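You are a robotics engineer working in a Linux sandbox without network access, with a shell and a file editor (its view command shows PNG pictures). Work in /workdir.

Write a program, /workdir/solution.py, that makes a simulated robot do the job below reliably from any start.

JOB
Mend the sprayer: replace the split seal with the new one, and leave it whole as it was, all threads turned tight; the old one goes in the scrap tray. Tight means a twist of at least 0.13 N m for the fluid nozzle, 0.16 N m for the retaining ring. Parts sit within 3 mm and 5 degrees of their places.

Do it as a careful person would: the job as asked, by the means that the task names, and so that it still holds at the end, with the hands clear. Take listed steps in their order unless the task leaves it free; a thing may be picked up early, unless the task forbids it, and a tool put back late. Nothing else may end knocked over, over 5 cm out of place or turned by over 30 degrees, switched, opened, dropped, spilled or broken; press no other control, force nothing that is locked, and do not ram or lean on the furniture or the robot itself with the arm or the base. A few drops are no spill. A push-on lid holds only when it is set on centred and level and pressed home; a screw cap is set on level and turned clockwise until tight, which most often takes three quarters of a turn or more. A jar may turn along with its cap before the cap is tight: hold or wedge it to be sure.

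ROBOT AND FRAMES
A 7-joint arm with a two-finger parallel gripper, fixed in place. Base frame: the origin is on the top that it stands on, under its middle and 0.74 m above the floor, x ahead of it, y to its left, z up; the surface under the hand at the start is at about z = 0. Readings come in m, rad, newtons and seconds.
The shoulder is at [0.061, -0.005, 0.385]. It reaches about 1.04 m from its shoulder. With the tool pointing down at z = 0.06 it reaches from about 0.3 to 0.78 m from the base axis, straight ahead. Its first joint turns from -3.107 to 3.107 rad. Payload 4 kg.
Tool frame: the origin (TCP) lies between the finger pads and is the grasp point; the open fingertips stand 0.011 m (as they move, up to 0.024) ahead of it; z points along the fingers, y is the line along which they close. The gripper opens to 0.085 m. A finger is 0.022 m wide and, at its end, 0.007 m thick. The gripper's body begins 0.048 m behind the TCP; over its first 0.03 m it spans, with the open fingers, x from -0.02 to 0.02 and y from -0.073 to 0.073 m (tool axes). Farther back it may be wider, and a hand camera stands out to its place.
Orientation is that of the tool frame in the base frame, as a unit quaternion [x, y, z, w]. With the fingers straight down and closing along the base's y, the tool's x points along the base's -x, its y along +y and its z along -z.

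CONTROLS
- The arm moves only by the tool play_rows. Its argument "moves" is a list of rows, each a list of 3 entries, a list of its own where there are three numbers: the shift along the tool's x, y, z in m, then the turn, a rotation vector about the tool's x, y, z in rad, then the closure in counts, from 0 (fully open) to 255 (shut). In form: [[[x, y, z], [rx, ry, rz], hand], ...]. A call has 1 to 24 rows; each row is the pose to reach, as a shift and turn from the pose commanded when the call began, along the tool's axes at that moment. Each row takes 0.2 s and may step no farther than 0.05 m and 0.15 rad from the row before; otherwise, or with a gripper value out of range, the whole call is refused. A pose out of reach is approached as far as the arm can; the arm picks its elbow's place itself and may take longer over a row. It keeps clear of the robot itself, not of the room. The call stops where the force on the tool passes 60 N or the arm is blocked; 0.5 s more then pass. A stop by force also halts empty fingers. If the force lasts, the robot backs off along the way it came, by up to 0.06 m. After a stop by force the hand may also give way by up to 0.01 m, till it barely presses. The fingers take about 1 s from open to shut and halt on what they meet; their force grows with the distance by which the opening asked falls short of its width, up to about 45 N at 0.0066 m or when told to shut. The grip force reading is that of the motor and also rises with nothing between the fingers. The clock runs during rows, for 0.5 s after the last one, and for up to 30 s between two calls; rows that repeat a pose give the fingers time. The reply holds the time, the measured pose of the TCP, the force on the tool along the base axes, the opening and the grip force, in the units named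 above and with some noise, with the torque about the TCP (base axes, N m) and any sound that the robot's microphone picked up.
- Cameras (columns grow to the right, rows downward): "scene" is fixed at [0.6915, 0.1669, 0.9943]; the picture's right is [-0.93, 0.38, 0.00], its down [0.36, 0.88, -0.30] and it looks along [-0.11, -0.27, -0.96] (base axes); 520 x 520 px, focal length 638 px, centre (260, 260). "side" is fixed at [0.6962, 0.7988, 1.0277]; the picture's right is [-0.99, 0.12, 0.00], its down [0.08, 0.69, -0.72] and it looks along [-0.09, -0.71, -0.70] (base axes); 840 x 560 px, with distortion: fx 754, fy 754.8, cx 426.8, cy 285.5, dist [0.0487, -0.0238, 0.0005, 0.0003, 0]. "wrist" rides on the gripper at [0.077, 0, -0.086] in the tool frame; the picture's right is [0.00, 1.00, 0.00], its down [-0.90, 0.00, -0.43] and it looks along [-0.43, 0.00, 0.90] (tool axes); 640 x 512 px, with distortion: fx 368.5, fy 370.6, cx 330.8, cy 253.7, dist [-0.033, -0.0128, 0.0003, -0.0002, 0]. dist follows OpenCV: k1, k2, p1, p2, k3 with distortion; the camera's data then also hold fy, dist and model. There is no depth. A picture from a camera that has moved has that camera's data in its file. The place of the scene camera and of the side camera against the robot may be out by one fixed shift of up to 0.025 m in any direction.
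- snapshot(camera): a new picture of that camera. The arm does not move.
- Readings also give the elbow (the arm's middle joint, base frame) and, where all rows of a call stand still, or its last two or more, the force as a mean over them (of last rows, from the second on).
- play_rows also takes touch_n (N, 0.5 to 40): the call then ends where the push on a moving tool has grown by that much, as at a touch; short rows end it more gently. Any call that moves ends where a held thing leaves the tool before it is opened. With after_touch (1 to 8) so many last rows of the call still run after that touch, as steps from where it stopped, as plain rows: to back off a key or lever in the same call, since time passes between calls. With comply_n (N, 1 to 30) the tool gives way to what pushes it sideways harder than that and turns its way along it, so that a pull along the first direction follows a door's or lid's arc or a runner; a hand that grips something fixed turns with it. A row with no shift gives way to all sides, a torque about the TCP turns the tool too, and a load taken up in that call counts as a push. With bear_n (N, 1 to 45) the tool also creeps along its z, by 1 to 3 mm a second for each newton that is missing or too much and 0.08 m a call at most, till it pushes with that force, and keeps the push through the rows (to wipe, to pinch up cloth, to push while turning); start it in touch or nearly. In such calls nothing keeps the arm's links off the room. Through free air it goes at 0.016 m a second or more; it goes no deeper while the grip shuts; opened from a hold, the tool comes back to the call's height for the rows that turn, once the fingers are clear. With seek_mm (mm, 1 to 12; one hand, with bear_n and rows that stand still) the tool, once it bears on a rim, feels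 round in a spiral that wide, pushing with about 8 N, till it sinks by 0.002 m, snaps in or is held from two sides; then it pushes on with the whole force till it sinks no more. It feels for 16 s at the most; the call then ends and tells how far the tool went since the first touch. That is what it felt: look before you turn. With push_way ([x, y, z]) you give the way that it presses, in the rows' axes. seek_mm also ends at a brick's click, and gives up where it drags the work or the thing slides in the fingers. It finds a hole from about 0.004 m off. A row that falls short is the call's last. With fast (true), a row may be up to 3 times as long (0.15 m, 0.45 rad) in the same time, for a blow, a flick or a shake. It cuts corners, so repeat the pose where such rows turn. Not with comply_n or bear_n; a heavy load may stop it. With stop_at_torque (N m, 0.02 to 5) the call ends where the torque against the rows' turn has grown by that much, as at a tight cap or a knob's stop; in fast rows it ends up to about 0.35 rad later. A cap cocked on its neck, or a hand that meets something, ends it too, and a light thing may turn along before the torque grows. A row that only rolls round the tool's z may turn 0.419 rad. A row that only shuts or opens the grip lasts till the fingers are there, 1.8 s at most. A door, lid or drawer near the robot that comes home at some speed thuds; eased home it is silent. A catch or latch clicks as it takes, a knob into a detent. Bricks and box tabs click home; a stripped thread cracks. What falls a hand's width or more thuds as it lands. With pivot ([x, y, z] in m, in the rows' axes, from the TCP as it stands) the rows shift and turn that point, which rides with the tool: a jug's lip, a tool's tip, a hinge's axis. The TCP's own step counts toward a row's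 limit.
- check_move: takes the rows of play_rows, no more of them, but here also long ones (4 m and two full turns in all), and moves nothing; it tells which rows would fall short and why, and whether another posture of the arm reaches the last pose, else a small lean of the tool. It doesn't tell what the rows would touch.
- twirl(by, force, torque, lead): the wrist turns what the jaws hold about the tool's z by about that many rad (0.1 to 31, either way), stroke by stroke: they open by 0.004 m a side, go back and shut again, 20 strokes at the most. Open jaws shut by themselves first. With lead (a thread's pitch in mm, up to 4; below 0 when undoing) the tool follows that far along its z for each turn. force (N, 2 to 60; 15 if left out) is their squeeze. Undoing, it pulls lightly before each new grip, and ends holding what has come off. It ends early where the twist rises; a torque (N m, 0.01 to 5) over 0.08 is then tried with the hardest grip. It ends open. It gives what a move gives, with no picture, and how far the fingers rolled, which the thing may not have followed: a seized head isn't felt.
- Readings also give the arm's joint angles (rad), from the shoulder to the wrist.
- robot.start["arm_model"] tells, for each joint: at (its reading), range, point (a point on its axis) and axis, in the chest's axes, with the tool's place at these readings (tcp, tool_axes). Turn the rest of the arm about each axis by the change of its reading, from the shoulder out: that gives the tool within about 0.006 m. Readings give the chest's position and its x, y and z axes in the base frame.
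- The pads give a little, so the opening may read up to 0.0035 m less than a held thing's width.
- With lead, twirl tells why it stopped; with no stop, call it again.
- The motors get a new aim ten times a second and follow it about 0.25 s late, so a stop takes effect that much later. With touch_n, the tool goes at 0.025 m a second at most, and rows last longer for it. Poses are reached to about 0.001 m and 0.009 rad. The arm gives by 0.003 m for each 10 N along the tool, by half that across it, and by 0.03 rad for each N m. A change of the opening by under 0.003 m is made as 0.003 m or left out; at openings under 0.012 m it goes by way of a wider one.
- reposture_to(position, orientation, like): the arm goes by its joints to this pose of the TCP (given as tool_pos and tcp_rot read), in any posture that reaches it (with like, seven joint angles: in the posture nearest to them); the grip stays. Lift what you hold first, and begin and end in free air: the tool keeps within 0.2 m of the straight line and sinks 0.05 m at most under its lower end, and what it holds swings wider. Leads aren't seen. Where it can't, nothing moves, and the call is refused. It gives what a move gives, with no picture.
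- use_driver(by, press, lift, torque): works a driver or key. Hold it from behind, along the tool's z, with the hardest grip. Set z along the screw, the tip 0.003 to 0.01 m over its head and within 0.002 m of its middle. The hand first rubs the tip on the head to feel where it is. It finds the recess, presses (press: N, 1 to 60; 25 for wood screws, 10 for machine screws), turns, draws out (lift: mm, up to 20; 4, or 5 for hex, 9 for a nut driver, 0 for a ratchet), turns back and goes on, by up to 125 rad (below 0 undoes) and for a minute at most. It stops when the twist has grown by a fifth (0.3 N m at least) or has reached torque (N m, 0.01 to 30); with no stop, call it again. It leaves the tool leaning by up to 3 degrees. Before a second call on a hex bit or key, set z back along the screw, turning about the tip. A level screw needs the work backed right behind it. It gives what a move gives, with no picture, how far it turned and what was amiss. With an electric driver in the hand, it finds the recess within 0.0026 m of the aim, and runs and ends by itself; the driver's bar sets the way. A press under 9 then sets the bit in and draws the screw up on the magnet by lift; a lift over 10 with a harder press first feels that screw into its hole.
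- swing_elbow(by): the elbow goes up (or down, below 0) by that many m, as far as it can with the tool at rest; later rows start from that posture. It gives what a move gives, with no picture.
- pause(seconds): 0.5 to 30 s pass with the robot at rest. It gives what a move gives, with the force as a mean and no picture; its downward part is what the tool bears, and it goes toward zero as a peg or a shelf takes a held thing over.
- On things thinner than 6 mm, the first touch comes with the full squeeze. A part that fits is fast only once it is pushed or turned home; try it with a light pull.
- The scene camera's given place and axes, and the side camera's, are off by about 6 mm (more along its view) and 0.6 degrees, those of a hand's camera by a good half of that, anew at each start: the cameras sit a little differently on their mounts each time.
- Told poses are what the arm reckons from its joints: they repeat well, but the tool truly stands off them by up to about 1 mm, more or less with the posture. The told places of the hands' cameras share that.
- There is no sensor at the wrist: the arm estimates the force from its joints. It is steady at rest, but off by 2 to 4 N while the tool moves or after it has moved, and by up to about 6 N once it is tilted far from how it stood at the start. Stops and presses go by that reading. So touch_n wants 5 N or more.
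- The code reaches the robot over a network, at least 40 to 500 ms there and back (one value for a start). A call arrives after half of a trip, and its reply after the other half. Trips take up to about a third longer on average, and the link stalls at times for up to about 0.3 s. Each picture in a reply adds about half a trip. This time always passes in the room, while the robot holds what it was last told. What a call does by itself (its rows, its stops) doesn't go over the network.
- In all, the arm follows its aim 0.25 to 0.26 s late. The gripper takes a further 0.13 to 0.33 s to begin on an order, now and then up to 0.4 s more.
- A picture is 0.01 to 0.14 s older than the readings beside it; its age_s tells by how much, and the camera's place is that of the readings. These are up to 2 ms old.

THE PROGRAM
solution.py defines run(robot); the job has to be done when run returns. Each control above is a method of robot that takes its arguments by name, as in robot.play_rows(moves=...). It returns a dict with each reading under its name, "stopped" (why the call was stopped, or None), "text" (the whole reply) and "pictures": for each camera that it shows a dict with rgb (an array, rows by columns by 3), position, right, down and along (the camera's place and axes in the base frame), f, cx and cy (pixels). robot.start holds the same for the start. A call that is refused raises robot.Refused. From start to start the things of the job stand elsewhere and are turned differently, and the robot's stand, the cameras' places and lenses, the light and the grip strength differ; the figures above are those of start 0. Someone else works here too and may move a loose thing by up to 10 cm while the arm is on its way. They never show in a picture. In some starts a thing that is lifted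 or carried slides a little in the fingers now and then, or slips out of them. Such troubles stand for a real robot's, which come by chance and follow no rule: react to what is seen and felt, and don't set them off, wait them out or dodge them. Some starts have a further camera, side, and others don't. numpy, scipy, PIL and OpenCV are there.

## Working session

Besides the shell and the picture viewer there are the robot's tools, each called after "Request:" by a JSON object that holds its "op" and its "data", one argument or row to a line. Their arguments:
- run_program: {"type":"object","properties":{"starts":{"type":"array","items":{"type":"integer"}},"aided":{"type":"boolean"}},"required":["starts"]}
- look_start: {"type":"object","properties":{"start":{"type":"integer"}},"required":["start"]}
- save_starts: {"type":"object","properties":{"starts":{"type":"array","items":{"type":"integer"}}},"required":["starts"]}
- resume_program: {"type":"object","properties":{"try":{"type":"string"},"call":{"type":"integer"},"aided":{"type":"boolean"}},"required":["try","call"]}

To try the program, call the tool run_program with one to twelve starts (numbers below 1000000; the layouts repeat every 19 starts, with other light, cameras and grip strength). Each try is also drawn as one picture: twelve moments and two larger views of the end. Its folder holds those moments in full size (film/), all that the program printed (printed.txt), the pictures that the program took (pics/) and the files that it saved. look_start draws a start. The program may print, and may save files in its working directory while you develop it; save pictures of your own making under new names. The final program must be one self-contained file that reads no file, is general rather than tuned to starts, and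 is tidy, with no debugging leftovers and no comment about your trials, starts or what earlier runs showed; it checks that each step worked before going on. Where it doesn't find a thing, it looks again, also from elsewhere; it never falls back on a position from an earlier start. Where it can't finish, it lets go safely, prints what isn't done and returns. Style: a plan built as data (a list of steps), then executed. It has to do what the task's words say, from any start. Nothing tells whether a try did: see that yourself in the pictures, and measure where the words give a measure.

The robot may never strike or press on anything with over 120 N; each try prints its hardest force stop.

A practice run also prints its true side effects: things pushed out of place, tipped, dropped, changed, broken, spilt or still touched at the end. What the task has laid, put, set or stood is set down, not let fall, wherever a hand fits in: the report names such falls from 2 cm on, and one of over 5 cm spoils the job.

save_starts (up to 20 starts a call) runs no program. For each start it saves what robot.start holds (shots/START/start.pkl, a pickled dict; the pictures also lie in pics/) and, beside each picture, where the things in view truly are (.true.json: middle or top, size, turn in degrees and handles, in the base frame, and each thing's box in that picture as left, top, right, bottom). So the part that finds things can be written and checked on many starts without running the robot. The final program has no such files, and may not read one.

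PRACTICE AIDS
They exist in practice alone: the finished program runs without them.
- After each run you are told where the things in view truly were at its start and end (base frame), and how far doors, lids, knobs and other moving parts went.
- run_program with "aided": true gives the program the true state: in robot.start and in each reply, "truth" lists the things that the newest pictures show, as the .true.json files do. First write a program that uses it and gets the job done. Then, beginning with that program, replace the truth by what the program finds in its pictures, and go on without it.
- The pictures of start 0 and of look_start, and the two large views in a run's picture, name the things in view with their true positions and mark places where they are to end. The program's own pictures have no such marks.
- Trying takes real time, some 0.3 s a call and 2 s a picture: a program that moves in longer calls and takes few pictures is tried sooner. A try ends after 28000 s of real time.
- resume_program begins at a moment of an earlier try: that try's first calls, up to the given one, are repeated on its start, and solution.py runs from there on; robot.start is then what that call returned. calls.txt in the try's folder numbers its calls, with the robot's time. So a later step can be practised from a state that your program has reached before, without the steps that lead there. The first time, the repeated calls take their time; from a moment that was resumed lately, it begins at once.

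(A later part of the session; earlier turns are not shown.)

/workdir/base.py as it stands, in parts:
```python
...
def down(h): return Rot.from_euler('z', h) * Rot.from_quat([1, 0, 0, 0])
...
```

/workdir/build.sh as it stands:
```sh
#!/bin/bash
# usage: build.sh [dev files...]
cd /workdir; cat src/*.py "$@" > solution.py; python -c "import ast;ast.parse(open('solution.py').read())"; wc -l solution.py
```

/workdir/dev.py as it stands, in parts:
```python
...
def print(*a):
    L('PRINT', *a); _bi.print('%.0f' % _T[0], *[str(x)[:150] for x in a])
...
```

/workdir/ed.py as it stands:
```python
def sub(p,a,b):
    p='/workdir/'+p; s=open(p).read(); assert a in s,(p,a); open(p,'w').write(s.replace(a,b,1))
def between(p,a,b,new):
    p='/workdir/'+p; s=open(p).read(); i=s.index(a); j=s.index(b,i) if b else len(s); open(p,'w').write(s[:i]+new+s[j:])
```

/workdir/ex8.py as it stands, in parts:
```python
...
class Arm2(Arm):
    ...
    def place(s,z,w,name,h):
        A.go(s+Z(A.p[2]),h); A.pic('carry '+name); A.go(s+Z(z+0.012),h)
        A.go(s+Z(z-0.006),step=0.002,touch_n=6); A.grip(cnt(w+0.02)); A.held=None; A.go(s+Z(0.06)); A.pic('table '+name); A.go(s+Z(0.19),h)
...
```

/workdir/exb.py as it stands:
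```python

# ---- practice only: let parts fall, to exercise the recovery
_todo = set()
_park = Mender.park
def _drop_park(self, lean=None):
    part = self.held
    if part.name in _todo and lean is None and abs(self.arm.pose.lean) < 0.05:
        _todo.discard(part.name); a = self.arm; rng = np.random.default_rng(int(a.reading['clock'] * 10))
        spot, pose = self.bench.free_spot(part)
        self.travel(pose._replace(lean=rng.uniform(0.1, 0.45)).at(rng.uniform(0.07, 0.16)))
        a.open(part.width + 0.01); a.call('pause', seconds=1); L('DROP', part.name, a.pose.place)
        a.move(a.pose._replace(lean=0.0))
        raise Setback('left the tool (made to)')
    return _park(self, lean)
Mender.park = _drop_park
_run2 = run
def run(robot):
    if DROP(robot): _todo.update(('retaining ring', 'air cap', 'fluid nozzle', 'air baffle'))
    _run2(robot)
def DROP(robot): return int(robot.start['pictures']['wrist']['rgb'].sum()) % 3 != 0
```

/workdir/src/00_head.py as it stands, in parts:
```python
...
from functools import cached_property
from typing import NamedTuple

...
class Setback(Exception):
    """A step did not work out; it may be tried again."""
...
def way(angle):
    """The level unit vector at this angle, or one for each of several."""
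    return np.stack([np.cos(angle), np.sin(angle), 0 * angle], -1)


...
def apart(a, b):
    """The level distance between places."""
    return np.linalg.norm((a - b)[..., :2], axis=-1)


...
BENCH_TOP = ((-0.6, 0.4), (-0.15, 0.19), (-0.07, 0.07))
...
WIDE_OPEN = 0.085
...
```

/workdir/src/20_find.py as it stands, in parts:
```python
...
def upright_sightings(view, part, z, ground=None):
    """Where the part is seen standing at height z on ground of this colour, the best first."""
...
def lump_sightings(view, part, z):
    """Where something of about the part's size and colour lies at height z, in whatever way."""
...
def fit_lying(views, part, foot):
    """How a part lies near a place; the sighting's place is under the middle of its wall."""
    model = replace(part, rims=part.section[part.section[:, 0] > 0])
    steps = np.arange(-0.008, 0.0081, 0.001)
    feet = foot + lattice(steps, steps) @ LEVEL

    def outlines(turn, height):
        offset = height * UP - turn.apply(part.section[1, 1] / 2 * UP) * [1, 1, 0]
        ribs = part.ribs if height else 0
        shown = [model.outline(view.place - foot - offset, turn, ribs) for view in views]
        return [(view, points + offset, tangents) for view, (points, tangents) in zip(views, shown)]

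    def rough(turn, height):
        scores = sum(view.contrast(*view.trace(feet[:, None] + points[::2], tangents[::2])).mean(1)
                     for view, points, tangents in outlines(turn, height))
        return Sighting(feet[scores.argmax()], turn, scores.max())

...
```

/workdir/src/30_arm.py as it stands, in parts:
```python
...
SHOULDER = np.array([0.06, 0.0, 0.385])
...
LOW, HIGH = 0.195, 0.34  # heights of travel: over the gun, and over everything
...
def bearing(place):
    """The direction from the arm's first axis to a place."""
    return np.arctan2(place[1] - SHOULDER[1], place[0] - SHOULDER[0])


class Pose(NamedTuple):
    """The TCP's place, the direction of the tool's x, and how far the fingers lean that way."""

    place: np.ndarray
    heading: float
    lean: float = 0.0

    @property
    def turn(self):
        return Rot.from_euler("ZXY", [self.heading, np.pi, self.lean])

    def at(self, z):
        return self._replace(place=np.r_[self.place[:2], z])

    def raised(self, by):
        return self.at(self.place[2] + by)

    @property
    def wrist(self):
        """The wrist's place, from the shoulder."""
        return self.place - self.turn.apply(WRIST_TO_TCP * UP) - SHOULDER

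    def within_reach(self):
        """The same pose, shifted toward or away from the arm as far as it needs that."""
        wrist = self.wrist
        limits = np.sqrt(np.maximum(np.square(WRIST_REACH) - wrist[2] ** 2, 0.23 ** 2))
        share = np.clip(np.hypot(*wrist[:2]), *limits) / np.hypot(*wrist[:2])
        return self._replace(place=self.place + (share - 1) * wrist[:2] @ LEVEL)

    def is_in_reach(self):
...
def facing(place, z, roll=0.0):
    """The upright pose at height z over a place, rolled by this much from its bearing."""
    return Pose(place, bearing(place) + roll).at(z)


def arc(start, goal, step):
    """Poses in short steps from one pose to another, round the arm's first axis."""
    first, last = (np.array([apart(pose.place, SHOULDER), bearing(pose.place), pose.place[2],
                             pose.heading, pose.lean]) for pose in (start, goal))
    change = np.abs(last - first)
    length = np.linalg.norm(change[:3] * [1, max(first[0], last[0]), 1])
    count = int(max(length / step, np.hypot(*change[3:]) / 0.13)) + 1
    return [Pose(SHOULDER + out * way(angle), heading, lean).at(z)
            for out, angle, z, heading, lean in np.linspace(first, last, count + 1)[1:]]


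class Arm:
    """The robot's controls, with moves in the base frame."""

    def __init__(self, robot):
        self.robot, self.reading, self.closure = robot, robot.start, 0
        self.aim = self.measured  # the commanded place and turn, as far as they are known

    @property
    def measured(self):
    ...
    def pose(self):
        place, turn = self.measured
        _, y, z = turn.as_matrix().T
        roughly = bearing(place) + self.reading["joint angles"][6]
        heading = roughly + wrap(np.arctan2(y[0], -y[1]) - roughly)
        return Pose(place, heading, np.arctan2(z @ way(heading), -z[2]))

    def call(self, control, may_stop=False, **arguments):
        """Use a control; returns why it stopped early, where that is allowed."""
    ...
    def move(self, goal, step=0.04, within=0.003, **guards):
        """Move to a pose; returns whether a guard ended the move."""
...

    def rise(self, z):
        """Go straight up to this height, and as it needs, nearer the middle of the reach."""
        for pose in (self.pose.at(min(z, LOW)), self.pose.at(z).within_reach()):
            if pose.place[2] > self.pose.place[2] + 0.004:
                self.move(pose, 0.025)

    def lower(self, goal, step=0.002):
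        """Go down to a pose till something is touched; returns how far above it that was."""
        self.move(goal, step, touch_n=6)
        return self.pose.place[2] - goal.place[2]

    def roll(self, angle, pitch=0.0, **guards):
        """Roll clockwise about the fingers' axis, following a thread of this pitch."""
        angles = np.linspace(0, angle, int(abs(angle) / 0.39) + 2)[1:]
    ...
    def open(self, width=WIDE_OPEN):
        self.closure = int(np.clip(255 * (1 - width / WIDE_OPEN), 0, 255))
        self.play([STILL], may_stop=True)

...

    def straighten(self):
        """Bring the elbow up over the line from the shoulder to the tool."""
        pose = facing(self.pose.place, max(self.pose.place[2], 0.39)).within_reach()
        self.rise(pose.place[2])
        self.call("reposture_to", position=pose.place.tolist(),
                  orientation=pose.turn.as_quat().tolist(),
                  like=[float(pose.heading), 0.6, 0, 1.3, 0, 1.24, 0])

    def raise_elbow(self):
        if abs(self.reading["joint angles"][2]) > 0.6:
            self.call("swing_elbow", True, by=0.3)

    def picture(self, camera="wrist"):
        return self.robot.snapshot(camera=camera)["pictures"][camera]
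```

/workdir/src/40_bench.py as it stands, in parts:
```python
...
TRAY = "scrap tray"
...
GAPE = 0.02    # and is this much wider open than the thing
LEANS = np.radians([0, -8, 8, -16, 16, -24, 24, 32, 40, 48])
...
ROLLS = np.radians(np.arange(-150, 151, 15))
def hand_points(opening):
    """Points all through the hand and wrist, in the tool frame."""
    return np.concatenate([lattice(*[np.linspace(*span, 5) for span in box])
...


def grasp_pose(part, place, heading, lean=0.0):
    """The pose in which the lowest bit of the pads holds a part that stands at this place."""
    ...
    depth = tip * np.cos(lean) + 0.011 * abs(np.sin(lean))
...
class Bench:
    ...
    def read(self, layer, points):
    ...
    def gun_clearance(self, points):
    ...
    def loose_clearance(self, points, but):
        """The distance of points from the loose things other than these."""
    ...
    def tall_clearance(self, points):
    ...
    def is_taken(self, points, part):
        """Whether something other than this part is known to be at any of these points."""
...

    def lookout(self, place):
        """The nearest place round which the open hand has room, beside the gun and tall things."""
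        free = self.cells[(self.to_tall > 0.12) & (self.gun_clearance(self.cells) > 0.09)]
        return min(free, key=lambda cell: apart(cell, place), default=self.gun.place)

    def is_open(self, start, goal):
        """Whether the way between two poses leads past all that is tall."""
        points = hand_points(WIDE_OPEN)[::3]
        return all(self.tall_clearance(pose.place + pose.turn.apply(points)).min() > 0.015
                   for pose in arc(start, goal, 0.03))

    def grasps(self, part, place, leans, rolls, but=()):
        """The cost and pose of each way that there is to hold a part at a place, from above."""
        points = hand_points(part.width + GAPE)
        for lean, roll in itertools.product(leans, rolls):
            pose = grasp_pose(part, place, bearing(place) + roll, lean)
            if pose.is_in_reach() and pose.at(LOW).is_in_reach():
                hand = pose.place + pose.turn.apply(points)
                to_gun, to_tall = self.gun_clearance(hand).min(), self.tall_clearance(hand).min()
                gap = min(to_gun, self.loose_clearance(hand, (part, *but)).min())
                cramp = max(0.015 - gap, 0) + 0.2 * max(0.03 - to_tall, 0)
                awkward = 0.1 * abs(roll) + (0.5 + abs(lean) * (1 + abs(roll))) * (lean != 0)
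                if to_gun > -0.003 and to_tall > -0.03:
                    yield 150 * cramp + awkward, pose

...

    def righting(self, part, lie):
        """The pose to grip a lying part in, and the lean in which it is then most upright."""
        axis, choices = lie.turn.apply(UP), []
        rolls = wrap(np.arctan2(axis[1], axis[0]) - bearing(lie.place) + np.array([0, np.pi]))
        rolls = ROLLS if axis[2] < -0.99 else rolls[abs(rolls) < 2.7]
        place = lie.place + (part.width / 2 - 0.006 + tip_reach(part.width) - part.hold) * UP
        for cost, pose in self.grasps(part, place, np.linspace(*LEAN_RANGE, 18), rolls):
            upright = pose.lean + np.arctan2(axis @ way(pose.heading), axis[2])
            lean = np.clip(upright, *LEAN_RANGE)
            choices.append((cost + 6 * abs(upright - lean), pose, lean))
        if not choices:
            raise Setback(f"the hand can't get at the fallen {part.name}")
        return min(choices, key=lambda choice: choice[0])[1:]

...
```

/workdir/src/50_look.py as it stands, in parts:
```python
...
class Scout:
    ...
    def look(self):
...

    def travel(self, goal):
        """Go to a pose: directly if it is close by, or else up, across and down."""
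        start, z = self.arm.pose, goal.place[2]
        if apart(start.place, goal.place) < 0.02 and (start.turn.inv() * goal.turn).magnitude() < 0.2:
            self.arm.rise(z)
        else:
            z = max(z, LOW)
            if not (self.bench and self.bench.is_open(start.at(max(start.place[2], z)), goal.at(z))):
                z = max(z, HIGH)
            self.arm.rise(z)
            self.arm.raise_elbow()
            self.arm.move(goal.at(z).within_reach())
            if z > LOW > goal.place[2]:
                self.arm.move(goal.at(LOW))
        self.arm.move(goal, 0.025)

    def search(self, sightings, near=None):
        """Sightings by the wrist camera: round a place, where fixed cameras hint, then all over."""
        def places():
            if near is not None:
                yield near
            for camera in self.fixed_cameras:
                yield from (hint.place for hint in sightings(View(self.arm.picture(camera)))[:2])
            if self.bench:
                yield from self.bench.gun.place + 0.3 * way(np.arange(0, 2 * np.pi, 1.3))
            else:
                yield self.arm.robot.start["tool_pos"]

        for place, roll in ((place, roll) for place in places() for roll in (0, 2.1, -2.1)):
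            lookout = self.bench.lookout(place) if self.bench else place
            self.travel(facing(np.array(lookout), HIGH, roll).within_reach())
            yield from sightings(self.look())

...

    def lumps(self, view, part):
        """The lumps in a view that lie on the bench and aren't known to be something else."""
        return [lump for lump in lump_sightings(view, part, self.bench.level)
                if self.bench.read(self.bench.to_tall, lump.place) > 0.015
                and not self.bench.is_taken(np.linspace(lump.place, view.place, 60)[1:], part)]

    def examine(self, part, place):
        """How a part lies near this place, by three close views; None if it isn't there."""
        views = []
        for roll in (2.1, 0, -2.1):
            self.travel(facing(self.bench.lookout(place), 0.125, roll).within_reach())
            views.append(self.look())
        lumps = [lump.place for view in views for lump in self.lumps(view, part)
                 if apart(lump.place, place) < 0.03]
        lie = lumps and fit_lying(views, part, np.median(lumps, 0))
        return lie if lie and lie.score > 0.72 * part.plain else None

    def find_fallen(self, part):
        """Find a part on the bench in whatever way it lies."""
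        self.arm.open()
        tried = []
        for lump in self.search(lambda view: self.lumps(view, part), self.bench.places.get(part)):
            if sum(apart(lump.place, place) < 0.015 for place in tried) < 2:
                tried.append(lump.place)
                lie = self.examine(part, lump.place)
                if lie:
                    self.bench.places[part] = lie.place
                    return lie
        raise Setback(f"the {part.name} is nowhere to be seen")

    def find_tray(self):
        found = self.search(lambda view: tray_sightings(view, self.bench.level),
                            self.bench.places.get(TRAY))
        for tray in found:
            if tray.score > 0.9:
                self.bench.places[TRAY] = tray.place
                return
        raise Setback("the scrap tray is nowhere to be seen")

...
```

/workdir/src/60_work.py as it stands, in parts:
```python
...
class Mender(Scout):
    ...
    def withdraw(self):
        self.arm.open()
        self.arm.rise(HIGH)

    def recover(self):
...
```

```bash
cd /workdir && python - <<'E'
from ed import *
p='src/30_arm.py'
between(p,"def arc(","class Arm",'''def arc(start, goal, step):
    """Poses in short steps from one pose to another, round the arm's first axis and in reach."""
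    first, last = (np.array([apart(pose.place, SHOULDER), bearing(pose.place), pose.place[2],
                             pose.heading, pose.lean]) for pose in (start, goal))
    count = 1
    while True:
        poses = [Pose(SHOULDER + out * way(angle), heading, lean).at(z).within_reach()
                 for out, angle, z, heading, lean in np.linspace(first, last, count + 1)[1:-1]]
        places = [pose.place for pose in (start, *poses, goal)]
        excess = max(np.linalg.norm(np.diff(places, axis=0), axis=1).max() / step,
                     np.hypot(*(last - first)[3:]) / count / 0.13)
        if excess <= 1 or count > 200:
            return [*poses, goal]
        count = int(count * excess) + 1


''')
sub(p,'''roughly = bearing(place) + self.reading["joint angles"][6]''','''roughly = bearing(place) + self.joints[4] + self.joints[6]''')
sub(p,'''    @property
    def pose(self):''','''    @property
    def joints(self):
        return self.reading["joint angles"]

    @property
    def pose(self):''')
between(p,"    def rise","    def lower",'''    def rise(self, z):
        """Go straight up to this height."""
        if z > self.pose.place[2] + 0.004:
            self.move(self.pose.at(z).within_reach(), 0.025)

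    def stand_clear(self, z=LOW):
        """Go up over the gun, point the fingers straight down, and go on up to this height."""
        self.rise(LOW)
        if abs(self.pose.lean) > 0.05:
            self.move(self.pose._replace(lean=0.0).within_reach())
        self.rise(z)

''')
between(p,"    def straighten","    def picture",'''    def straighten(self):
        """Bring the elbow up over the line from the shoulder to the tool, and unwind the wrist."""
        self.stand_clear(0.39)
        pose = facing(self.pose.place, self.pose.place[2]).within_reach()
        self.call("reposture_to", position=pose.place.tolist(),
                  orientation=pose.turn.as_quat().tolist(),
                  like=[float(pose.heading), 0.6, 0, 1.3, 0, 1.24, 0])

    def ease_posture(self):
        if self.joints[5] < 0 or abs(self.joints[4]) > 1.8:
            self.straighten()
        elif abs(self.joints[2]) > 0.6:
            self.call("swing_elbow", True, by=0.3)

''')
sub(p,'''    def raised(self, by):''','''    def upright(self, z):
        return self._replace(lean=0.0).at(z).within_reach()

    def raised(self, by):''')
sub(p,"self.move(self.pose._replace(lean=0.0).within_reach())","self.move(self.pose.upright(self.pose.place[2]))")

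p='src/50_look.py'
between(p,"    def travel","    def search",'''    def travel(self, goal):
        """Go to a pose: directly if it is close by, or else up, upright across, and down."""
        arm, z = self.arm, goal.place[2]
        turn = (arm.pose.turn.inv() * goal.turn).magnitude()
        if apart(arm.pose.place, goal.place) < 0.02 and turn < 0.2:
            arm.rise(z)
        else:
            z = max(z, LOW)
            arm.stand_clear()
            arm.ease_posture()
            start = arm.pose.upright(max(arm.pose.place[2], z))
            if not (self.bench and self.bench.is_open(start, goal.upright(z))):
                z = max(z, HIGH)
            arm.rise(z)
            arm.move(goal.upright(z))
            if goal.place[2] < LOW and (z > LOW or goal.lean):
                arm.move(goal.at(LOW))
        arm.move(goal, 0.025)

''')
between(p,"    def lumps","    def find_tray",'''    def lumps(self, view, part):
        """The lumps in a view that lie on the bench and aren't known to be something else."""
        bench = self.bench
        for other in bench.places.keys() - {TRAY, part, *bench.fallen}:
            for fit in upright_sightings(view, other, bench.level, BENCH_TOP)[:1]:
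                if apart(fit.place, bench.places[other]) < 0.12:
                    bench.places[other] = fit.place
        return [lump for lump in lump_sightings(view, part, bench.level)
                if bench.read(bench.to_tall, lump.place) > 0.015
                and not bench.is_taken(np.linspace(lump.place, view.place, 60)[1:], part)]

    def examine(self, part, place):
        """How a part lies near this place, by close views; None if it isn't there."""
        views = []
        for pose in self.bench.views_round(place):
            self.travel(pose)
            views.append(self.look())
        lumps = [lump.place for view in views for lump in self.lumps(view, part)
                 if apart(lump.place, place) < 0.035]
        lie = lumps and fit_lying(views, part, np.median(lumps, 0))
        return lie if lie and lie.score > 0.72 * part.plain else None

    def find_fallen(self, part):
        """Find a part on the bench in whatever way it lies."""
        self.arm.open()
        tried = []
        for lump in self.search(lambda view: self.lumps(view, part), self.bench.places.get(part)):
            if sum(apart(lump.place, place) < 0.015 for place in tried) < 2:
                tried.append(lump.place)
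                lie = self.examine(part, lump.place)
                if lie:
                    self.bench.places[part] = lie.place
                    return lie
        raise Setback(f"the {part.name} is nowhere to be seen")

''')
p='src/40_bench.py'
between(p,"    def grasps","    def righting",'''    def costs(self, poses, opening, but=()):
        """The cost of each of these poses that the hand can come down to, with the pose."""
        points = hand_points(opening)
        for pose in poses:
            if pose.is_in_reach() and pose.at(LOW).is_in_reach():
                hand = pose.place + pose.turn.apply(points)
                to_gun, to_tall = self.gun_clearance(hand).min(), self.tall_clearance(hand).min()
                gap = min(to_gun, self.loose_clearance(hand, but).min())
                cramp = max(0.015 - gap, 0) + 0.2 * max(0.03 - to_tall, 0)
                roll, lean = abs(pose.heading - bearing(pose.place)), abs(pose.lean)
                if to_gun > -0.003 and to_tall > -0.03:
                    yield 150 * cramp + 0.1 * roll + (0.5 + lean * (1 + roll)) * (lean > 0), pose

    def grasps(self, part, place, leans, rolls, but=()):
        poses = (grasp_pose(part, place, bearing(place) + roll, lean)
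                 for lean, roll in itertools.product(leans, rolls))
        return self.costs(poses, part.width + GAPE, (part, *but))

    def approach(self, part, place, leans=LEANS, but=()):
        """The cost and pose of the best way to hold a part that stands at a place."""
        return min(self.grasps(part, place, leans, ROLLS, but), key=itemgetter(0),
                   default=(np.inf, None))

    def views_round(self, place):
        """Three poses for close looks at a place, from sides as far apart as there is room for."""
        poses = [facing(place, place[2] + 0.1, roll)._replace(lean=lean)
                 for lean, roll in itertools.product(LEANS, ROLLS)]
        choices = list(self.costs(poses, WIDE_OPEN))
        return [min(choices, key=lambda choice: choice[0] + abs(choice[1].heading - heading))[1]
                for heading in bearing(place) + np.array([2.1, 0, -2.1]) if choices]

''')
sub(p,"return min(choices, key=lambda choice: choice[0])[1:]","return min(choices, key=itemgetter(0))[1:]")
between(p,"    def lookout","    def is_open",'''    def lookout(self, place):
        """The nearest place over which the hand is well away from all that is tall or unknown."""
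        free = np.r_[self.cells[self.to_tall > 0.12], [self.gun.place]]
        return free[apart(free, place).argmin()]

''')
sub('src/00_head.py',"from typing import","from operator import itemgetter\nfrom typing import")
sub('src/20_find.py',"    steps = np.arange(-0.008, 0.0081, 0.001)\n    feet","    steps = np.arange(-1, 1, 0.03 / part.width / 24) * (part.width / 3 + 0.002)\n    feet")
sub('src/20_find.py',"steps = np.arange(-1, 1, 0.03 / part.width / 24) * (part.width / 3 + 0.002)","steps = np.arange(-0.4 * part.width, 0.4 * part.width, 0.001)")
sub('src/20_find.py',"points[::2], tangents[::2])).mean(1)\n                     for view","points[::3], tangents[::3])).mean(1)\n                     for view")
p='src/60_work.py'
sub(p,"        self.arm.rise(HIGH)\n","        self.arm.stand_clear(HIGH)\n")
E
grep -n "raise_elbow\|arm.rise" src/*.py; cat > t9.py <<'E'
from off import *
a=facing(np.array([0.64,-0.385,0]),0.195,-2.1); b=Pose(np.array([0.6973,-0.4144,0.195]),-1.637,1.0)
for s,g,st in ((a,b.upright(LOW),.04),(b.upright(LOW),b,.04),(b,b.raised(-0.1),0.003),(a,a,0.04),(a,a.raised(.0005),0.04),(a.at(.34),facing(np.array([.2,.5,0]),.34,2),0.04)):
    t=time.time(); r=arc(s,g,st); print(len(r),np.linalg.norm(np.diff([p.place for p in [s]+r],axis=0),axis=1).max(),time.time()-t)
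E
python t9.py; for s in 39 41 44 49; do grep -h "play_ 1 .*w 0.02[67]\|play_ 1 .*w 0.05[23]" -B1 runs/017_start$s/log.txt | grep -v "^--" | awk '{for(i=1;i<=NF;i++) if($i=="Tz") {t=$(i+1); w=$(i+3)}; if($5==7) {p=t; f=1} else if(f){printf "%.2f(%s) ",p-t,substr(w,4,2); f=0}}'; echo; done; grep -h "height_on_gun" runs/017_start*/log.txt | awk '{printf "%s:%s ", substr($5,1,4),$7}'; echo; grep -h "cap_error" runs/017_start*/log.txt | awk '{printf "%s ", $5}'
```

```text
src/50_look.py:24:            arm.rise(z)
src/50_look.py:32:            arm.rise(z)
src/60_work.py:69:        self.arm.rise(LOW)
src/60_work.py:85:            self.arm.rise(LOW)
src/60_work.py:100:        self.arm.rise(LOW)
src/60_work.py:248:            self.arm.rise(LOW)
src/60_work.py:256:        self.arm.rise(LOW)
9 0.006553175672783375 0.0006041526794433594
8 0.008818214285144775 0.0003459453582763672
34 0.0029411764705882526 0.0011970996856689453
1 0.0 4.57763671875e-05
1 0.0005000000000000004 3.647804260253906e-05
203 0.048650502148593934 0.026730060577392578
0.06(27) 0.26(27) 0.24(27) 0.00(53) 0.56(52) 0.56(52) 
0.03(27) 0.16(27) 0.12(27) 0.15(27) 0.16(27) 0.05(53) 0.72(52) 0.63(52) 
-0.01(27) 0.29(27) 0.30(27) 0.17(53) 0.82(53) 0.88(53) 
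0.09(26) 0.06(27) 0.23(27) 0.28(27) -0.03(53) 0.64(53) 0.92(53) 
seal:-0.0001 baff:-0.0002 nozz:0.0003 cap:0.0003 ring:-0.0000 seal:-0.0001 baff:-0.0003 nozz:0.0002 cap:0.0001 ring:0.0007 seal:-0.0004 baff:-0.0003 nozz:0.0004 cap:0.0002 ring:0.0001 seal:0.0004 baff:-0.0002 nozz:0.0003 cap:0.0002 ring:0.0004 seal:-0.0002 baff:-0.0006 nozz:-0.0002 cap:0.0002 ring:0.0002 seal:-0.0008 baff:-0.0003 nozz:-0.0002 cap:0.0001 ring:0.0004 seal:-0.0001 baff:-0.0001 nozz:0.0001 cap:0.0000 ring:0.0008 seal:-0.0002 baff:-0.0003 nozz:-0.0000 cap:0.0001 ring:0.0002 
0.0421 -0.0015 -0.0015 0.9583 -0.0104 0.0070 -0.0977 -0.0104 -0.0279 0.0063 0.0063 -0.9692 -0.0092 -0.0179 -0.3056 0.0086 -0.0089 -0.1656 0.0002 0.0089 -1.1787 0.0168 -0.0006 
```

```bash
cd /workdir && python - <<'E'
from ed import *
between('src/30_arm.py',"    count = 1\n","class Arm",'''    change = np.abs(last - first)
    length = np.linalg.norm(change[:3] * [1, max(first[0], last[0]), 1])
    count = int(max(length / step, change[3] / 0.13) + change[4] / 0.1) + 1
    poses = [Pose(SHOULDER + out * way(angle), heading, lean).at(z)
             for out, angle, z, heading, lean in np.linspace(first, last, count + 1)[1:]]
    return [pose.within_reach() for pose in poses] if change[4] > 0.05 else poses


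''')
sub('src/30_arm.py',"round the arm's first axis and in reach.","round the arm's first axis.")
sub('exb.py',"def DROP(robot): return int(robot.start['pictures']['wrist']['rgb'].sum()) % 3 != 0","def DROP(robot): return True")
E
python t9.py; ./build.sh dev.py exb.py
cat > ends.py <<'E'
import sys,glob,re
for d in sorted(glob.glob('/workdir/runs/%s_start*'%sys.argv[1]),key=lambda d:int(d.split('start')[1])):
    L=open(d+'/log.txt').read().split('\n')
    print(d.split('/')[-1],[re.sub(r'.*PRINT (Setback )?','',l)[:95] for l in L if 'PRINT' in l and 'made to' not in l][:9])
E
```

```text
9 0.0010290728099598982 0.0003170967102050781
12 0.005878809523429974 0.0005035400390625
34 0.0029411764705882526 0.0003886222839355469
1 1.2412670766236366e-16 5.4836273193359375e-05
1 0.0005000000000000004 4.696846008300781e-05
47 0.02807832775356809 0.0004825592041015625
1535 solution.py
```

Request:
{"op": "run_program", "data": {
  "starts": [40,43,45,50,51,52,53,54,55,56],
  "aided": true
}}

```text
start 40: the program ran to its end; ended at 1352 s after 704 calls; force stops 0; side effects: none; picture: runs/018_start40/film.png
truly, at the start (base frame, m): new seal middle [0.674, 0.383, 0.004], turned -94.0 degrees; air cap middle [0.583, 0.265, 0.13], turned -135.0 degrees; retaining ring middle [0.583, 0.265, 0.107], turned -135.0 degrees; gun scrap top [0.392, -0.058, 0.004], turned -149.0 degrees
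truly, at the end (base frame, m): new seal middle [0.583, 0.265, 0.102], turned -84.0 degrees; air cap middle [0.583, 0.265, 0.13], turned -135.0 degrees; fluid nozzle middle [0.583, 0.265, 0.126], turned 0.0 degrees; retaining ring middle [0.583, 0.265, 0.107], turned 57.0 degrees; split seal middle [0.389, -0.058, 0.008], turned -173.0 degrees; gun scrap top [0.392, -0.058, 0.004], turned -149.0 degrees; gun leaflet middle [0.813, 0.117, 0.133], turned -139.0 degrees
154 Setback (take off the retaining ring): left the tool (made to)
354 Setback (take off the air cap): left the tool (made to)
622 Setback (take off the fluid nozzle): left the tool (made to)
801 Setback (take off the air baffle): left the tool (made to)
1352 The sprayer is mended.

start 43: the program ran to its end; ended at 1401 s after 663 calls; force stops 0; side effects: none; picture: runs/018_start43/film.png
truly, at the start (base frame, m): new seal middle [0.756, -0.201, 0.004], turned -62.0 degrees; air cap middle [0.5, -0.225, 0.13], turned -180.0 degrees; retaining ring middle [0.5, -0.225, 0.107], turned 180.0 degrees; gun scrap top [0.158, -0.419, 0.004], turned 175.0 degrees; gun leaflet middle [0.41, -0.608, 0.133], turned -176.0 degrees; scrap tray middle [0.158, -0.419, 0.013], turned 175.0 degrees
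truly, at the end (base frame, m): new seal middle [0.5, -0.224, 0.102], turned -59.0 degrees; air cap middle [0.5, -0.225, 0.13], turned 180.0 degrees; fluid nozzle middle [0.5, -0.225, 0.126], turned 99.0 degrees; retaining ring middle [0.5, -0.225, 0.107], turned -153.0 degrees; split seal middle [0.156, -0.423, 0.008], turned 84.0 degrees; gun scrap top [0.158, -0.419, 0.004], turned 175.0 degrees
172 Setback (take off the retaining ring): left the tool (made to)
418 Setback (take off the air cap): left the tool (made to)
548 Setback (take off the fluid nozzle): left the tool (made to)
695 Setback (take off the air baffle): left the tool (made to)
848 Setback (put the split seal in the scrap tray): the split seal doesn't show in the tray
1401 The sprayer is mended.

start 45: the program ran to its end; ended at 1468 s after 695 calls; force stops 0; side effects: none; picture: runs/018_start45/film.png
truly, at the start (base frame, m): new seal middle [0.136, 0.83, 0.004], turned 10.0 degrees; air cap middle [0.225, 0.5, 0.13], turned -90.0 degrees; fluid nozzle middle [0.225, 0.5, 0.126], turned -90.0 degrees; retaining ring middle [0.225, 0.5, 0.107], turned -90.0 degrees; gun scrap top [0.325, 0.144, 0.004], turned -115.0 degrees
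truly, at the end (base frame, m): new seal middle [0.225, 0.501, 0.102], turned -174.0 degrees; air cap middle [0.225, 0.501, 0.13], turned -89.0 degrees; fluid nozzle middle [0.225, 0.5, 0.126], turned 179.0 degrees; retaining ring middle [0.225, 0.5, 0.107], turned -121.0 degrees; gun scrap top [0.325, 0.144, 0.004], turned -115.0 degrees
180 Setback (take off the retaining ring): left the tool (made to)
435 Setback (take off the air cap): left the tool (made to)
682 Setback (take off the fluid nozzle): left the tool (made to)
831 Setback (take off the air baffle): left the tool (made to)
970 Setback (put on the new seal): stopped in row 5: the held thing left the tool; the commanded pose is now the measured one
1468 The sprayer is mended.

start 50: the program ran to its end; ended at 259 s after 145 calls; force stops 0; side effects: none; picture: runs/018_start50/film.png
truly, at the start (base frame, m): new seal middle [0.406, 0.038, 0.004], turned -101.0 degrees; air cap middle [0.275, 0.4, 0.13], turned 90.0 degrees; fluid nozzle middle [0.275, 0.4, 0.126], turned 90.0 degrees; retaining ring middle [0.275, 0.4, 0.107], turned 90.0 degrees; gun scrap top [0.301, 0.738, 0.004], turned 95.0 degrees
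truly, at the end (base frame, m): new seal middle [0.406, 0.038, 0.004], turned -101.0 degrees; air baffle middle [0.275, 0.4, 0.11], turned 90.0 degrees; air cap middle [0.281, 0.261, 0.016], turned 72.0 degrees; fluid nozzle middle [0.275, 0.4, 0.126], turned 90.0 degrees; retaining ring middle [0.418, 0.359, 0.017], turned -6.0 degrees; split seal middle [0.275, 0.4, 0.102], turned 90.0 degrees; gun scrap top [0.301, 0.738, 0.004], turned 95.0 degrees
156 Setback (take off the retaining ring): left the tool (made to)
224 Setback (take off the air cap): the arm can't get to a pose
230 Setback (clear the hand): the robot refused: it found no way there; nothing moved
247 Setback (take off the fluid nozzle): the robot refused: it found no way there; nothing moved
250 Setback (take off the fluid nozzle): the robot refused: it found no way there; nothing moved
253 Setback (take off the fluid nozzle): the robot refused: it found no way there; nothing moved
255 Setback (take off the fluid nozzle): the robot refused: it found no way there; nothing moved
259 Not done: take off the fluid nozzle; take off the air baffle; put the split seal in the scrap tray; put on the new seal; put on the air baffle; screw the fluid

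start 51: the program ran to its end; ended at 1048 s after 482 calls; force stops 0; side effects: none; picture: runs/018_start51/film.png
truly, at the start (base frame, m): new seal middle [0.701, -0.251, 0.004], turned 70.0 degrees; air cap middle [0.513, 0.089, 0.13], turned 135.0 degrees; retaining ring middle [0.513, 0.089, 0.107], turned 135.0 degrees; gun scrap top [0.14, 0.233, 0.004], turned 121.0 degrees
truly, at the end (base frame, m): new seal middle [0.512, 0.089, 0.102], turned 103.0 degrees; air cap middle [0.513, 0.089, 0.13], turned 135.0 degrees; fluid nozzle middle [0.513, 0.089, 0.126], turned -104.0 degrees; retaining ring middle [0.513, 0.089, 0.107], turned 45.0 degrees; split seal middle [0.135, 0.231, 0.008], turned -163.0 degrees; gun scrap top [0.14, 0.233, 0.004], turned 121.0 degrees; gun leaflet middle [0.364, -0.243, 0.133], turned 122.0 degrees
175 Setback (take off the retaining ring): left the tool (made to)
248 Setback (take off the air cap): left the tool (made to)
425 Setback (take off the fluid nozzle): left the tool (made to)
495 Setback (take off the air baffle): left the tool (made to)
1047 The sprayer is mended.

start 52: the program ran to its end; ended at 1021 s after 491 calls; force stops 0; side effects: none; picture: runs/018_start52/film.png
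truly, at the start (base frame, m): new seal middle [0.358, 0.341, 0.004], turned 131.0 degrees; air cap middle [0.4, 0.225, 0.13], turned 0.0 degrees; fluid nozzle middle [0.4, 0.225, 0.126], turned 0.0 degrees; retaining ring middle [0.4, 0.225, 0.107], turned 0.0 degrees; gun scrap top [0.792, 0.298, 0.004], turned 28.0 degrees; gun leaflet middle [0.411, 0.567, 0.133], turned 2.0 degrees; scrap tray middle [0.792, 0.298, 0.013], turned 28.0 degrees
truly, at the end (base frame, m): new seal middle [0.4, 0.225, 0.102], turned 161.0 degrees; air cap middle [0.401, 0.225, 0.13], turned 0.0 degrees; fluid nozzle middle [0.4, 0.225, 0.126], turned -81.0 degrees; retaining ring middle [0.4, 0.225, 0.107], turned -78.0 degrees; split seal middle [0.804, 0.302, 0.008], turned -12.0 degrees; gun scrap top [0.792, 0.298, 0.004], turned 28.0 degrees; gun leaflet middle [0.411, 0.567, 0.133], turned 2.0 degrees
173 Setback (take off the retaining ring): left the tool (made to)
318 Setback (take off the air cap): left the tool (made to)
444 Setback (take off the fluid nozzle): left the tool (made to)
520 Setback (take off the air baffle): the arm can't get to a pose
527 Setback (clear the hand): the robot refused: it found no way there; nothing moved
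547 Setback (put the split seal in the scrap tray): the robot refused: it found no way there; nothing moved
550 Setback (put the split seal in the scrap tray): the robot refused: it found no way there; nothing moved
1021 The sprayer is mended.

start 53: the program ran to its end; ended at 2263 s after 1204 calls; force stops 0; side effects: none; picture: runs/018_start53/film.png
truly, at the start (base frame, m): new seal middle [0.782, -0.408, 0.004], turned -110.0 degrees; air cap middle [0.619, -0.159, 0.13], turned 135.0 degrees; retaining ring middle [0.619, -0.159, 0.107], turned 135.0 degrees; gun scrap top [0.408, 0.003, 0.004], turned 142.0 degrees; gun leaflet middle [0.312, -0.318, 0.133], turned 148.0 degrees
truly, at the end (base frame, m): air baffle middle [0.619, -0.158, 0.11], turned 150.0 degrees; air cap middle [0.619, -0.159, 0.13], turned -45.0 degrees; fluid nozzle middle [0.619, -0.159, 0.126], turned 66.0 degrees; retaining ring middle [0.619, -0.159, 0.107], turned 4.0 degrees; split seal middle [0.405, 0.003, 0.008], turned 151.0 degrees; gun scrap top [0.408, 0.003, 0.004], turned 142.0 degrees; scrap tray middle [0.408, 0.003, 0.013], turned 142.0 degrees; gun leaflet middle [0.309, -0.321, 0.133], turned 147.0 degrees
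157 Setback (take off the retaining ring): left the tool (made to)
214 Setback (take off the retaining ring): the fingers missed the retaining ring
541 Setback (take off the air cap): left the tool (made to)
728 Setback (take off the fluid nozzle): left the tool (made to)
862 Setback (take off the air baffle): left the tool (made to)
950 Setback (put on the new seal): stopped in row 8: the held thing left the tool; the commanded pose is now the measured one
1470 Setback (put on the new seal): the new seal is nowhere to be seen
1908 Setback (screw the fluid nozzle on tight): the fluid nozzle has slid in the fingers
2263 The sprayer is mended.

start 54: the program ran to its end; ended at 1302 s after 602 calls; force stops 0; side effects: none; picture: runs/018_start54/film.png
truly, at the start (base frame, m): new seal middle [0.3, -0.029, 0.004], turned 101.0 degrees; air cap middle [0.325, 0.35, 0.13], turned 90.0 degrees; retaining ring middle [0.325, 0.35, 0.107], turned 90.0 degrees; gun scrap top [0.322, 0.631, 0.004], turned 116.0 degrees; gun leaflet middle [0.0, 0.47, 0.133], turned 102.0 degrees
truly, at the end (base frame, m): new seal middle [0.326, 0.35, 0.102], turned 158.0 degrees; air cap middle [0.325, 0.35, 0.13], turned 90.0 degrees; fluid nozzle middle [0.325, 0.35, 0.126], turned -76.0 degrees; retaining ring middle [0.325, 0.35, 0.107], turned -26.0 degrees; split seal middle [0.322, 0.631, 0.008], turned 105.0 degrees; gun scrap top [0.322, 0.631, 0.004], turned 116.0 degrees; gun leaflet middle [0.0, 0.47, 0.133], turned 102.0 degrees; scrap tray middle [0.322, 0.631, 0.013], turned 116.0 degrees
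186 Setback (take off the retaining ring): left the tool (made to)
436 Setback (take off the air cap): left the tool (made to)
578 Setback (take off the fluid nozzle): left the tool (made to)
655 Setback (take off the air baffle): left the tool (made to)
1302 The sprayer is mended.

start 55: the program ran to its end; ended at 1024 s after 556 calls; force stops 0; side effects: none; picture: runs/018_start55/film.png
truly, at the start (base frame, m): new seal middle [0.607, -0.283, 0.004], turned -48.0 degrees; air cap middle [0.5, -0.225, 0.13], turned -180.0 degrees; retaining ring middle [0.5, -0.225, 0.107], turned 180.0 degrees; gun scrap top [0.212, -0.398, 0.004], turned -163.0 degrees; scrap tray middle [0.212, -0.398, 0.013], turned -163.0 degrees
truly, at the end (base frame, m): new seal middle [0.5, -0.225, 0.102], turned -48.0 degrees; air cap middle [0.5, -0.225, 0.13], turned -180.0 degrees; fluid nozzle middle [0.5, -0.225, 0.126], turned 90.0 degrees; retaining ring middle [0.5, -0.225, 0.107], turned 94.0 degrees; split seal middle [0.211, -0.397, 0.008], turned 138.0 degrees; gun scrap top [0.212, -0.398, 0.004], turned -163.0 degrees
146 Setback (take off the retaining ring): left the tool (made to)
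207 Setback (take off the air cap): left the tool (made to)
398 Setback (take off the fluid nozzle): stopped in row 6: the held thing left the tool; the commanded pose is now the measured one
538 Setback (take off the air baffle): left the tool (made to)
1024 The sprayer is mended.

start 56: the program ran to its end; ended at 1177 s after 575 calls; force stops 0; side effects: none; picture: runs/018_start56/film.png
truly, at the start (base frame, m): new seal middle [0.706, 0.008, 0.004], turned 3.0 degrees; air cap middle [0.548, 0.053, 0.13], turned 135.0 degrees; retaining ring middle [0.548, 0.053, 0.107], turned 135.0 degrees; gun scrap top [0.185, 0.292, 0.004], turned 140.0 degrees; gun leaflet middle [0.388, -0.206, 0.133], turned 153.0 degrees
truly, at the end (base frame, m): new seal middle [0.548, 0.053, 0.102], turned 9.0 degrees; air cap middle [0.548, 0.053, 0.13], turned 135.0 degrees; fluid nozzle middle [0.548, 0.053, 0.126], turned 23.0 degrees; retaining ring middle [0.548, 0.053, 0.107], turned 174.0 degrees; split seal middle [0.181, 0.291, 0.008], turned -163.0 degrees; gun scrap top [0.185, 0.292, 0.004], turned 140.0 degrees; gun leaflet middle [0.388, -0.206, 0.133], turned 153.0 degrees
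168 Setback (take off the retaining ring): left the tool (made to)
403 Setback (take off the air cap): left the tool (made to)
532 Setback (take off the fluid nozzle): left the tool (made to)
610 Setback (take off the air baffle): left the tool (made to)
1177 The sprayer is mended.
```

```bash
cd /workdir; for s in 50 52; do echo == $s; n=$(grep -n "can't get" runs/018_start$s/log.txt | head -1 | cut -d: -f1); sed -n "$((n-12)),$((n+8))p" runs/018_start$s/log.txt | cut -c1-150; done; echo == 53; grep -n "SLID\|MOVED\|examine  new\|PRINT\|righting  new\|END new" runs/018_start53/log.txt | cut -c1-210 | tail -32;  echo == 43; grep -B4 -A1 "doesn't show" runs/018_start43/log.txt | cut -c1-200
```

```text
== 50
 207.2 #110   . play_ 6 {'touch_n': 10} [0.2747, 0.3997, 0.1539] F [0.0, 0.4, -1.2] Tz -0.03 w 0.0281 j [-0.284, -0.258] 
 208.4 #111   . play_ 3  [0.2747, 0.3996, 0.1949] F [-0.3, 1.0, -0.9] Tz -0.1 w 0.0281 j [-0.316, -0.23] 
 208.4 #111 free_spot  air cap -> [[ 0.28    0.26   -0.0003], P([0.28   0.26   0.0272] h0.869 l0.00)] ([0.275, 0.4, 0.183], 90.0, 0)
 210.1 #112   . play_ 5  [0.2795, 0.2599, 0.1949] F [-0.7, 0.5, 0.0] Tz 0.13 w 0.0281 j [-0.276, -0.218] 
 211.9 #113   . play_ 6  [0.2931, 0.2764, 0.1949] F [-1.1, -0.4, -0.6] Tz -0.01 w 0.0281 j [0.099, -0.363] 
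 215.8 #114   . play_ 2  [0.2806, 0.26, 0.1953] F [-0.4, -0.3, 1.0] Tz 0.0 w 0.0281 j [-0.506, 0.949] 
 219.6 #115   . play_ 4  [0.2815, 0.2616, 0.1739] F [0.6, -0.8, 0.7] Tz 0.1 w 0.0281 j [-1.497, 1.365] 
 220.4 #116   . play_ 3  [0.2818, 0.263, 0.1636] F [-0.8, -0.4, -0.5] Tz 0.1 w 0.0281 j [-1.499, 1.363] 
 221.2 #117   . play_ 3  [0.2827, 0.2633, 0.1552] F [-1.2, -0.8, 0.9] Tz 0.01 w 0.0281 j [-1.497, 1.358] 
 222.1 #118   . play_ 3  [0.2833, 0.2637, 0.1493] F [-0.4, -0.3, 0.9] Tz -0.02 w 0.0281 j [-1.497, 1.353] 
 222.9 #119   . play_ 2  [0.2839, 0.2644, 0.1458] F [-1.1, -0.6, 1.3] Tz 0.0 w 0.0281 j [-1.497, 1.363] 
 223.7 #120   . play_ 2  [0.2837, 0.2643, 0.1431] F [-0.2, 0.5, 0.4] Tz 0.01 w 0.0281 j [-1.497, 1.367] 
 223.7 #120 PRINT Setback (take off the air cap): the arm can't get to a pose
 223.7 #120 STEP clear the hand
 225.1 #121   . play_ 4  [0.288, 0.2707, 0.1954] F [-0.7, -0.8, 0.1] Tz -0.07 w 0.0281 j [-1.648, 1.489] 
 225.1 #121 free_spot  air cap 0.3793 -> [[ 0.36    0.28   -0.0003], P([0.3593 0.2793 0.0296] h0.751 l0.38)] ([0.291, 0.274, 0.184], 80.0, 21)
 227.3 #122   . play_ 5  [0.2875, 0.2708, 0.1951] F [-0.1, -0.2, -0.1] Tz -0.03 w 0.0281 j [-1.606, 1.904] 
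 229.8 #123   . play_ 9  [0.2868, 0.2704, 0.3902] F [0.4, 0.4, -0.9] Tz 0.25 w 0.0276 j [-1.916, 2.11] 
 229.8 #124 PRINT Setback (clear the hand): the robot refused: it found no way there; nothing moved
 229.8 #124 STEP clear the hand
 229.8 #124 free_spot  air cap 0.0000 -> [[ 0.28    0.26   -0.0003], P([0.28   0.26   0.0272] h0.869 l0.00)] ([0.287, 0.271, 0.378], 72.0, 0)
== 52
 499.1 #232   . play_ 6 {'touch_n': 10} [0.4008, 0.2253, 0.1453] F [0.0, -1.9, 0.1] Tz -0.1 w 0.032 j [-0.066, -0.07] 
 500.6 #233   . play_ 3  [0.4006, 0.2253, 0.1952] F [-1.1, -2.4, 0.3] Tz 0.0 w 0.032 j [-0.082, -0.061] 
 500.6 #233 free_spot  air baffle -> [[0.26   0.28   0.0007], P([0.26   0.28   0.0267] h0.951 l0.00)] ([0.4, 0.225, 0.111], 0.0, 0)
 502.6 #234   . play_ 6  [0.2595, 0.2797, 0.1949] F [1.2, -1.5, 0.2] Tz 0.03 w 0.032 j [-0.185, -0.148] 
 504.7 #235   . play_ 6  [0.2702, 0.2942, 0.1948] F [-0.5, -1.7, 0.2] Tz 0.03 w 0.032 j [0.072, -0.241] 
 506.1 #236   . play_ 2  [0.2606, 0.2799, 0.1946] F [0.5, 0.2, -0.5] Tz -0.05 w 0.032 j [0.01, -0.005] 
 515.2 #237   . play_ 5  [0.2607, 0.2814, 0.1634] F [-0.6, -1.8, 1.3] Tz 0.16 w 0.032 j [-1.496, 1.36] 
 516.2 #238   . play_ 4  [0.2621, 0.2818, 0.1535] F [-0.1, -1.0, 0.3] Tz 0.19 w 0.032 j [-1.496, 1.365] 
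 517.3 #239   . play_ 3  [0.2625, 0.2833, 0.1432] F [-0.3, -1.0, -0.6] Tz 0.2 w 0.032 j [-1.497, 1.361] 
 518.3 #240   . play_ 3  [0.2624, 0.2833, 0.1355] F [0.1, -1.5, 0.9] Tz 0.21 w 0.032 j [-1.499, 1.367] 
 519.4 #241   . play_ 3  [0.2631, 0.2838, 0.1295] F [0.1, -0.5, 1.1] Tz 0.2 w 0.032 j [-1.497, 1.368] 
 520.4 #242   . play_ 2  [0.263, 0.2843, 0.1258] F [0.0, -0.8, 0.7] Tz 0.02 w 0.032 j [-1.496, 1.372] 
 520.4 #242 PRINT Setback (take off the air baffle): the arm can't get to a pose
 520.4 #242 STEP clear the hand
 522.1 #243   . play_ 4  [0.2666, 0.2895, 0.1951] F [-0.1, -2.5, -0.7] Tz 0.12 w 0.032 j [-1.702, 1.496] 
 522.1 #243 free_spot  air baffle 0.3843 -> [[0.26   0.28   0.0007], P([0.2591 0.2796 0.0291] h0.427 l0.38)] ([0.4, 0.225, 0.111], 0.0, 0)
 524.5 #244   . play_ 5  [0.2668, 0.2898, 0.1953] F [-0.1, -1.6, 0.8] Tz 0.03 w 0.032 j [-1.663, 1.885] 
 527.1 #245   . play_ 9  [0.2671, 0.2894, 0.3902] F [1.1, -1.0, 1.1] Tz 0.04 w 0.032 j [-1.936, 2.1] 
 527.1 #246 PRINT Setback (clear the hand): the robot refused: it found no way there; nothing moved
 527.1 #246 STEP clear the hand
 527.1 #246 free_spot  air baffle 0.0000 -> [[0.26   0.28   0.0007], P([0.26   0.28   0.0267] h0.951 l0.00)] ([0.4, 0.225, 0.111], 0.0, 0)
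== 53
427: 541.3 #287 SLID air cap [ 17.3   1.2 -15.9] 99 [ 0.757 -0.005  0.014]
428: 541.3 #287 PRINT Setback (take off the air cap): left the tool (made to)
498: 610.1 #325 MOVED air cap [ 0.685 -0.023  0.022] [ 0.665 -0.008  0.016] 0
582: 728.5 #382 PRINT Setback (take off the fluid nozzle): left the tool (made to)
591: 737.5 #389 MOVED fluid nozzle [ 0.619 -0.159  0.126] [ 0.647 -0.339  0.01 ] 90
721: 861.5 #453 PRINT Setback (take off the air baffle): left the tool (made to)
730: 870.8 #460 MOVED air baffle [ 0.619 -0.159  0.111] [ 0.613 -0.276  0.005] 0
836: 949.9 #501 SLID new seal [-18.   32.2 168.6] 0 [ 0.651 -0.091  0.004]
837: 949.9 #501 PRINT Setback (put on the new seal): stopped in row 8: the held thing left the tool; the commanded pose is now the measured one
994: 998.4 #527 examine  new seal [ 0.8182  0.3687 -0.0002] -> None ([0.651, -0.091, 0.004], -81.0, 0)
1138:1038.0 #549 examine  new seal [ 0.6448 -0.0863 -0.0002] -> None ([0.651, -0.091, 0.004], -81.0, 0)
1235:1085.2 #573 examine  new seal [ 0.6767  0.3466 -0.0002] -> None ([0.651, -0.091, 0.004], -81.0, 0)
1384:1145.4 #601 examine  new seal [ 0.4969  0.1267 -0.0002] -> None ([0.651, -0.091, 0.004], -81.0, 0)
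1519:1178.0 #620 examine  new seal [ 0.6575 -0.0899 -0.0002] -> None ([0.651, -0.091, 0.004], -81.0, 0)
1644:1235.7 #647 examine  new seal [ 0.8255  0.3339 -0.0002] -> None ([0.651, -0.091, 0.004], -81.0, 0)
1783:1276.2 #668 examine  new seal [ 0.8399  0.4845 -0.0002] -> None ([0.651, -0.091, 0.004], -81.0, 0)
1908:1316.1 #689 examine  new seal [ 0.5431 -0.0154 -0.0002] -> None ([0.651, -0.091, 0.004], -81.0, 0)
2001:1357.2 #709 examine  new seal [ 0.6154  0.4062 -0.0002] -> None ([0.651, -0.091, 0.004], -81.0, 0)
2093:1393.0 #726 examine  new seal [ 0.4986  0.1259 -0.0002] -> None ([0.651, -0.091, 0.004], -81.0, 0)
2227:1447.8 #754 examine  new seal [ 0.5412 -0.3543 -0.0002] -> None ([0.651, -0.091, 0.004], -81.0, 0)
2279:1469.7 #763 PRINT Setback (put on the new seal): the new seal is nowhere to be seen
2436:1526.4 #792 examine  new seal [ 0.8189  0.3686 -0.0002] -> None ([0.651, -0.091, 0.004], -81.0, 0)
2597:1590.9 #824 examine  new seal [ 0.6767  0.3463 -0.0002] -> None ([0.651, -0.091, 0.004], -81.0, 0)
2743:1648.6 #851 examine  new seal [ 0.497   0.1265 -0.0002] -> None ([0.651, -0.091, 0.004], -81.0, 0)
2882:1681.3 #870 examine  new seal [ 0.6569 -0.0894 -0.0002] -> None ([0.651, -0.091, 0.004], -81.0, 0)
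3007:1738.5 #897 examine  new seal [ 0.8261  0.334  -0.0002] -> None ([0.651, -0.091, 0.004], -81.0, 0)
3124:1770.3 #915 examine  new seal [ 0.6588 -0.0821 -0.0002] -> S([ 0.6521 -0.0903 -0.0002] 0.41 ax[0. 0. 1.]) ([0.651, -0.091, 0.004], -81.0, 0)
3163:1824.7 #947 SLID new seal [0.5 0.2 2. ] 0 [ 0.618 -0.159  0.138]
3223:1907.6 #998 SLID fluid nozzle [0.1 1.1 1.8] 0 [ 0.618 -0.159  0.145]
3226:1907.6 #999 PRINT Setback (screw the fluid nozzle on tight): the fluid nozzle has slid in the fingers
3445:2263.2 #1204 PRINT The sprayer is mended.
3446:2263.2 #1204 END new seal ([0.619, -0.159, 0.102], -121.0, 0)
== 43
 847.5 #390 is_seen  split seal S([ 0.1556 -0.4231  0.0046] 0.76) -> False ([0.156, -0.423, 0.008], 84.0, 0)
 847.5 #390 is_seen  split seal S([ 0.1641 -0.4047  0.0046] 0.19) -> False ([0.156, -0.423, 0.008], 84.0, 0)
 847.5 #390 is_seen  split seal S([ 0.152  -0.3959  0.0046] 0.15) -> False ([0.156, -0.423, 0.008], 84.0, 0)
 847.5 #390 is_seen  split seal S([ 0.1697 -0.3689  0.0046] 0.25) -> False ([0.156, -0.423, 0.008], 84.0, 0)
 847.5 #390 PRINT Setback (put the split seal in the scrap tray): the split seal doesn't show in the tray
 847.5 #390 STEP clear the hand
```

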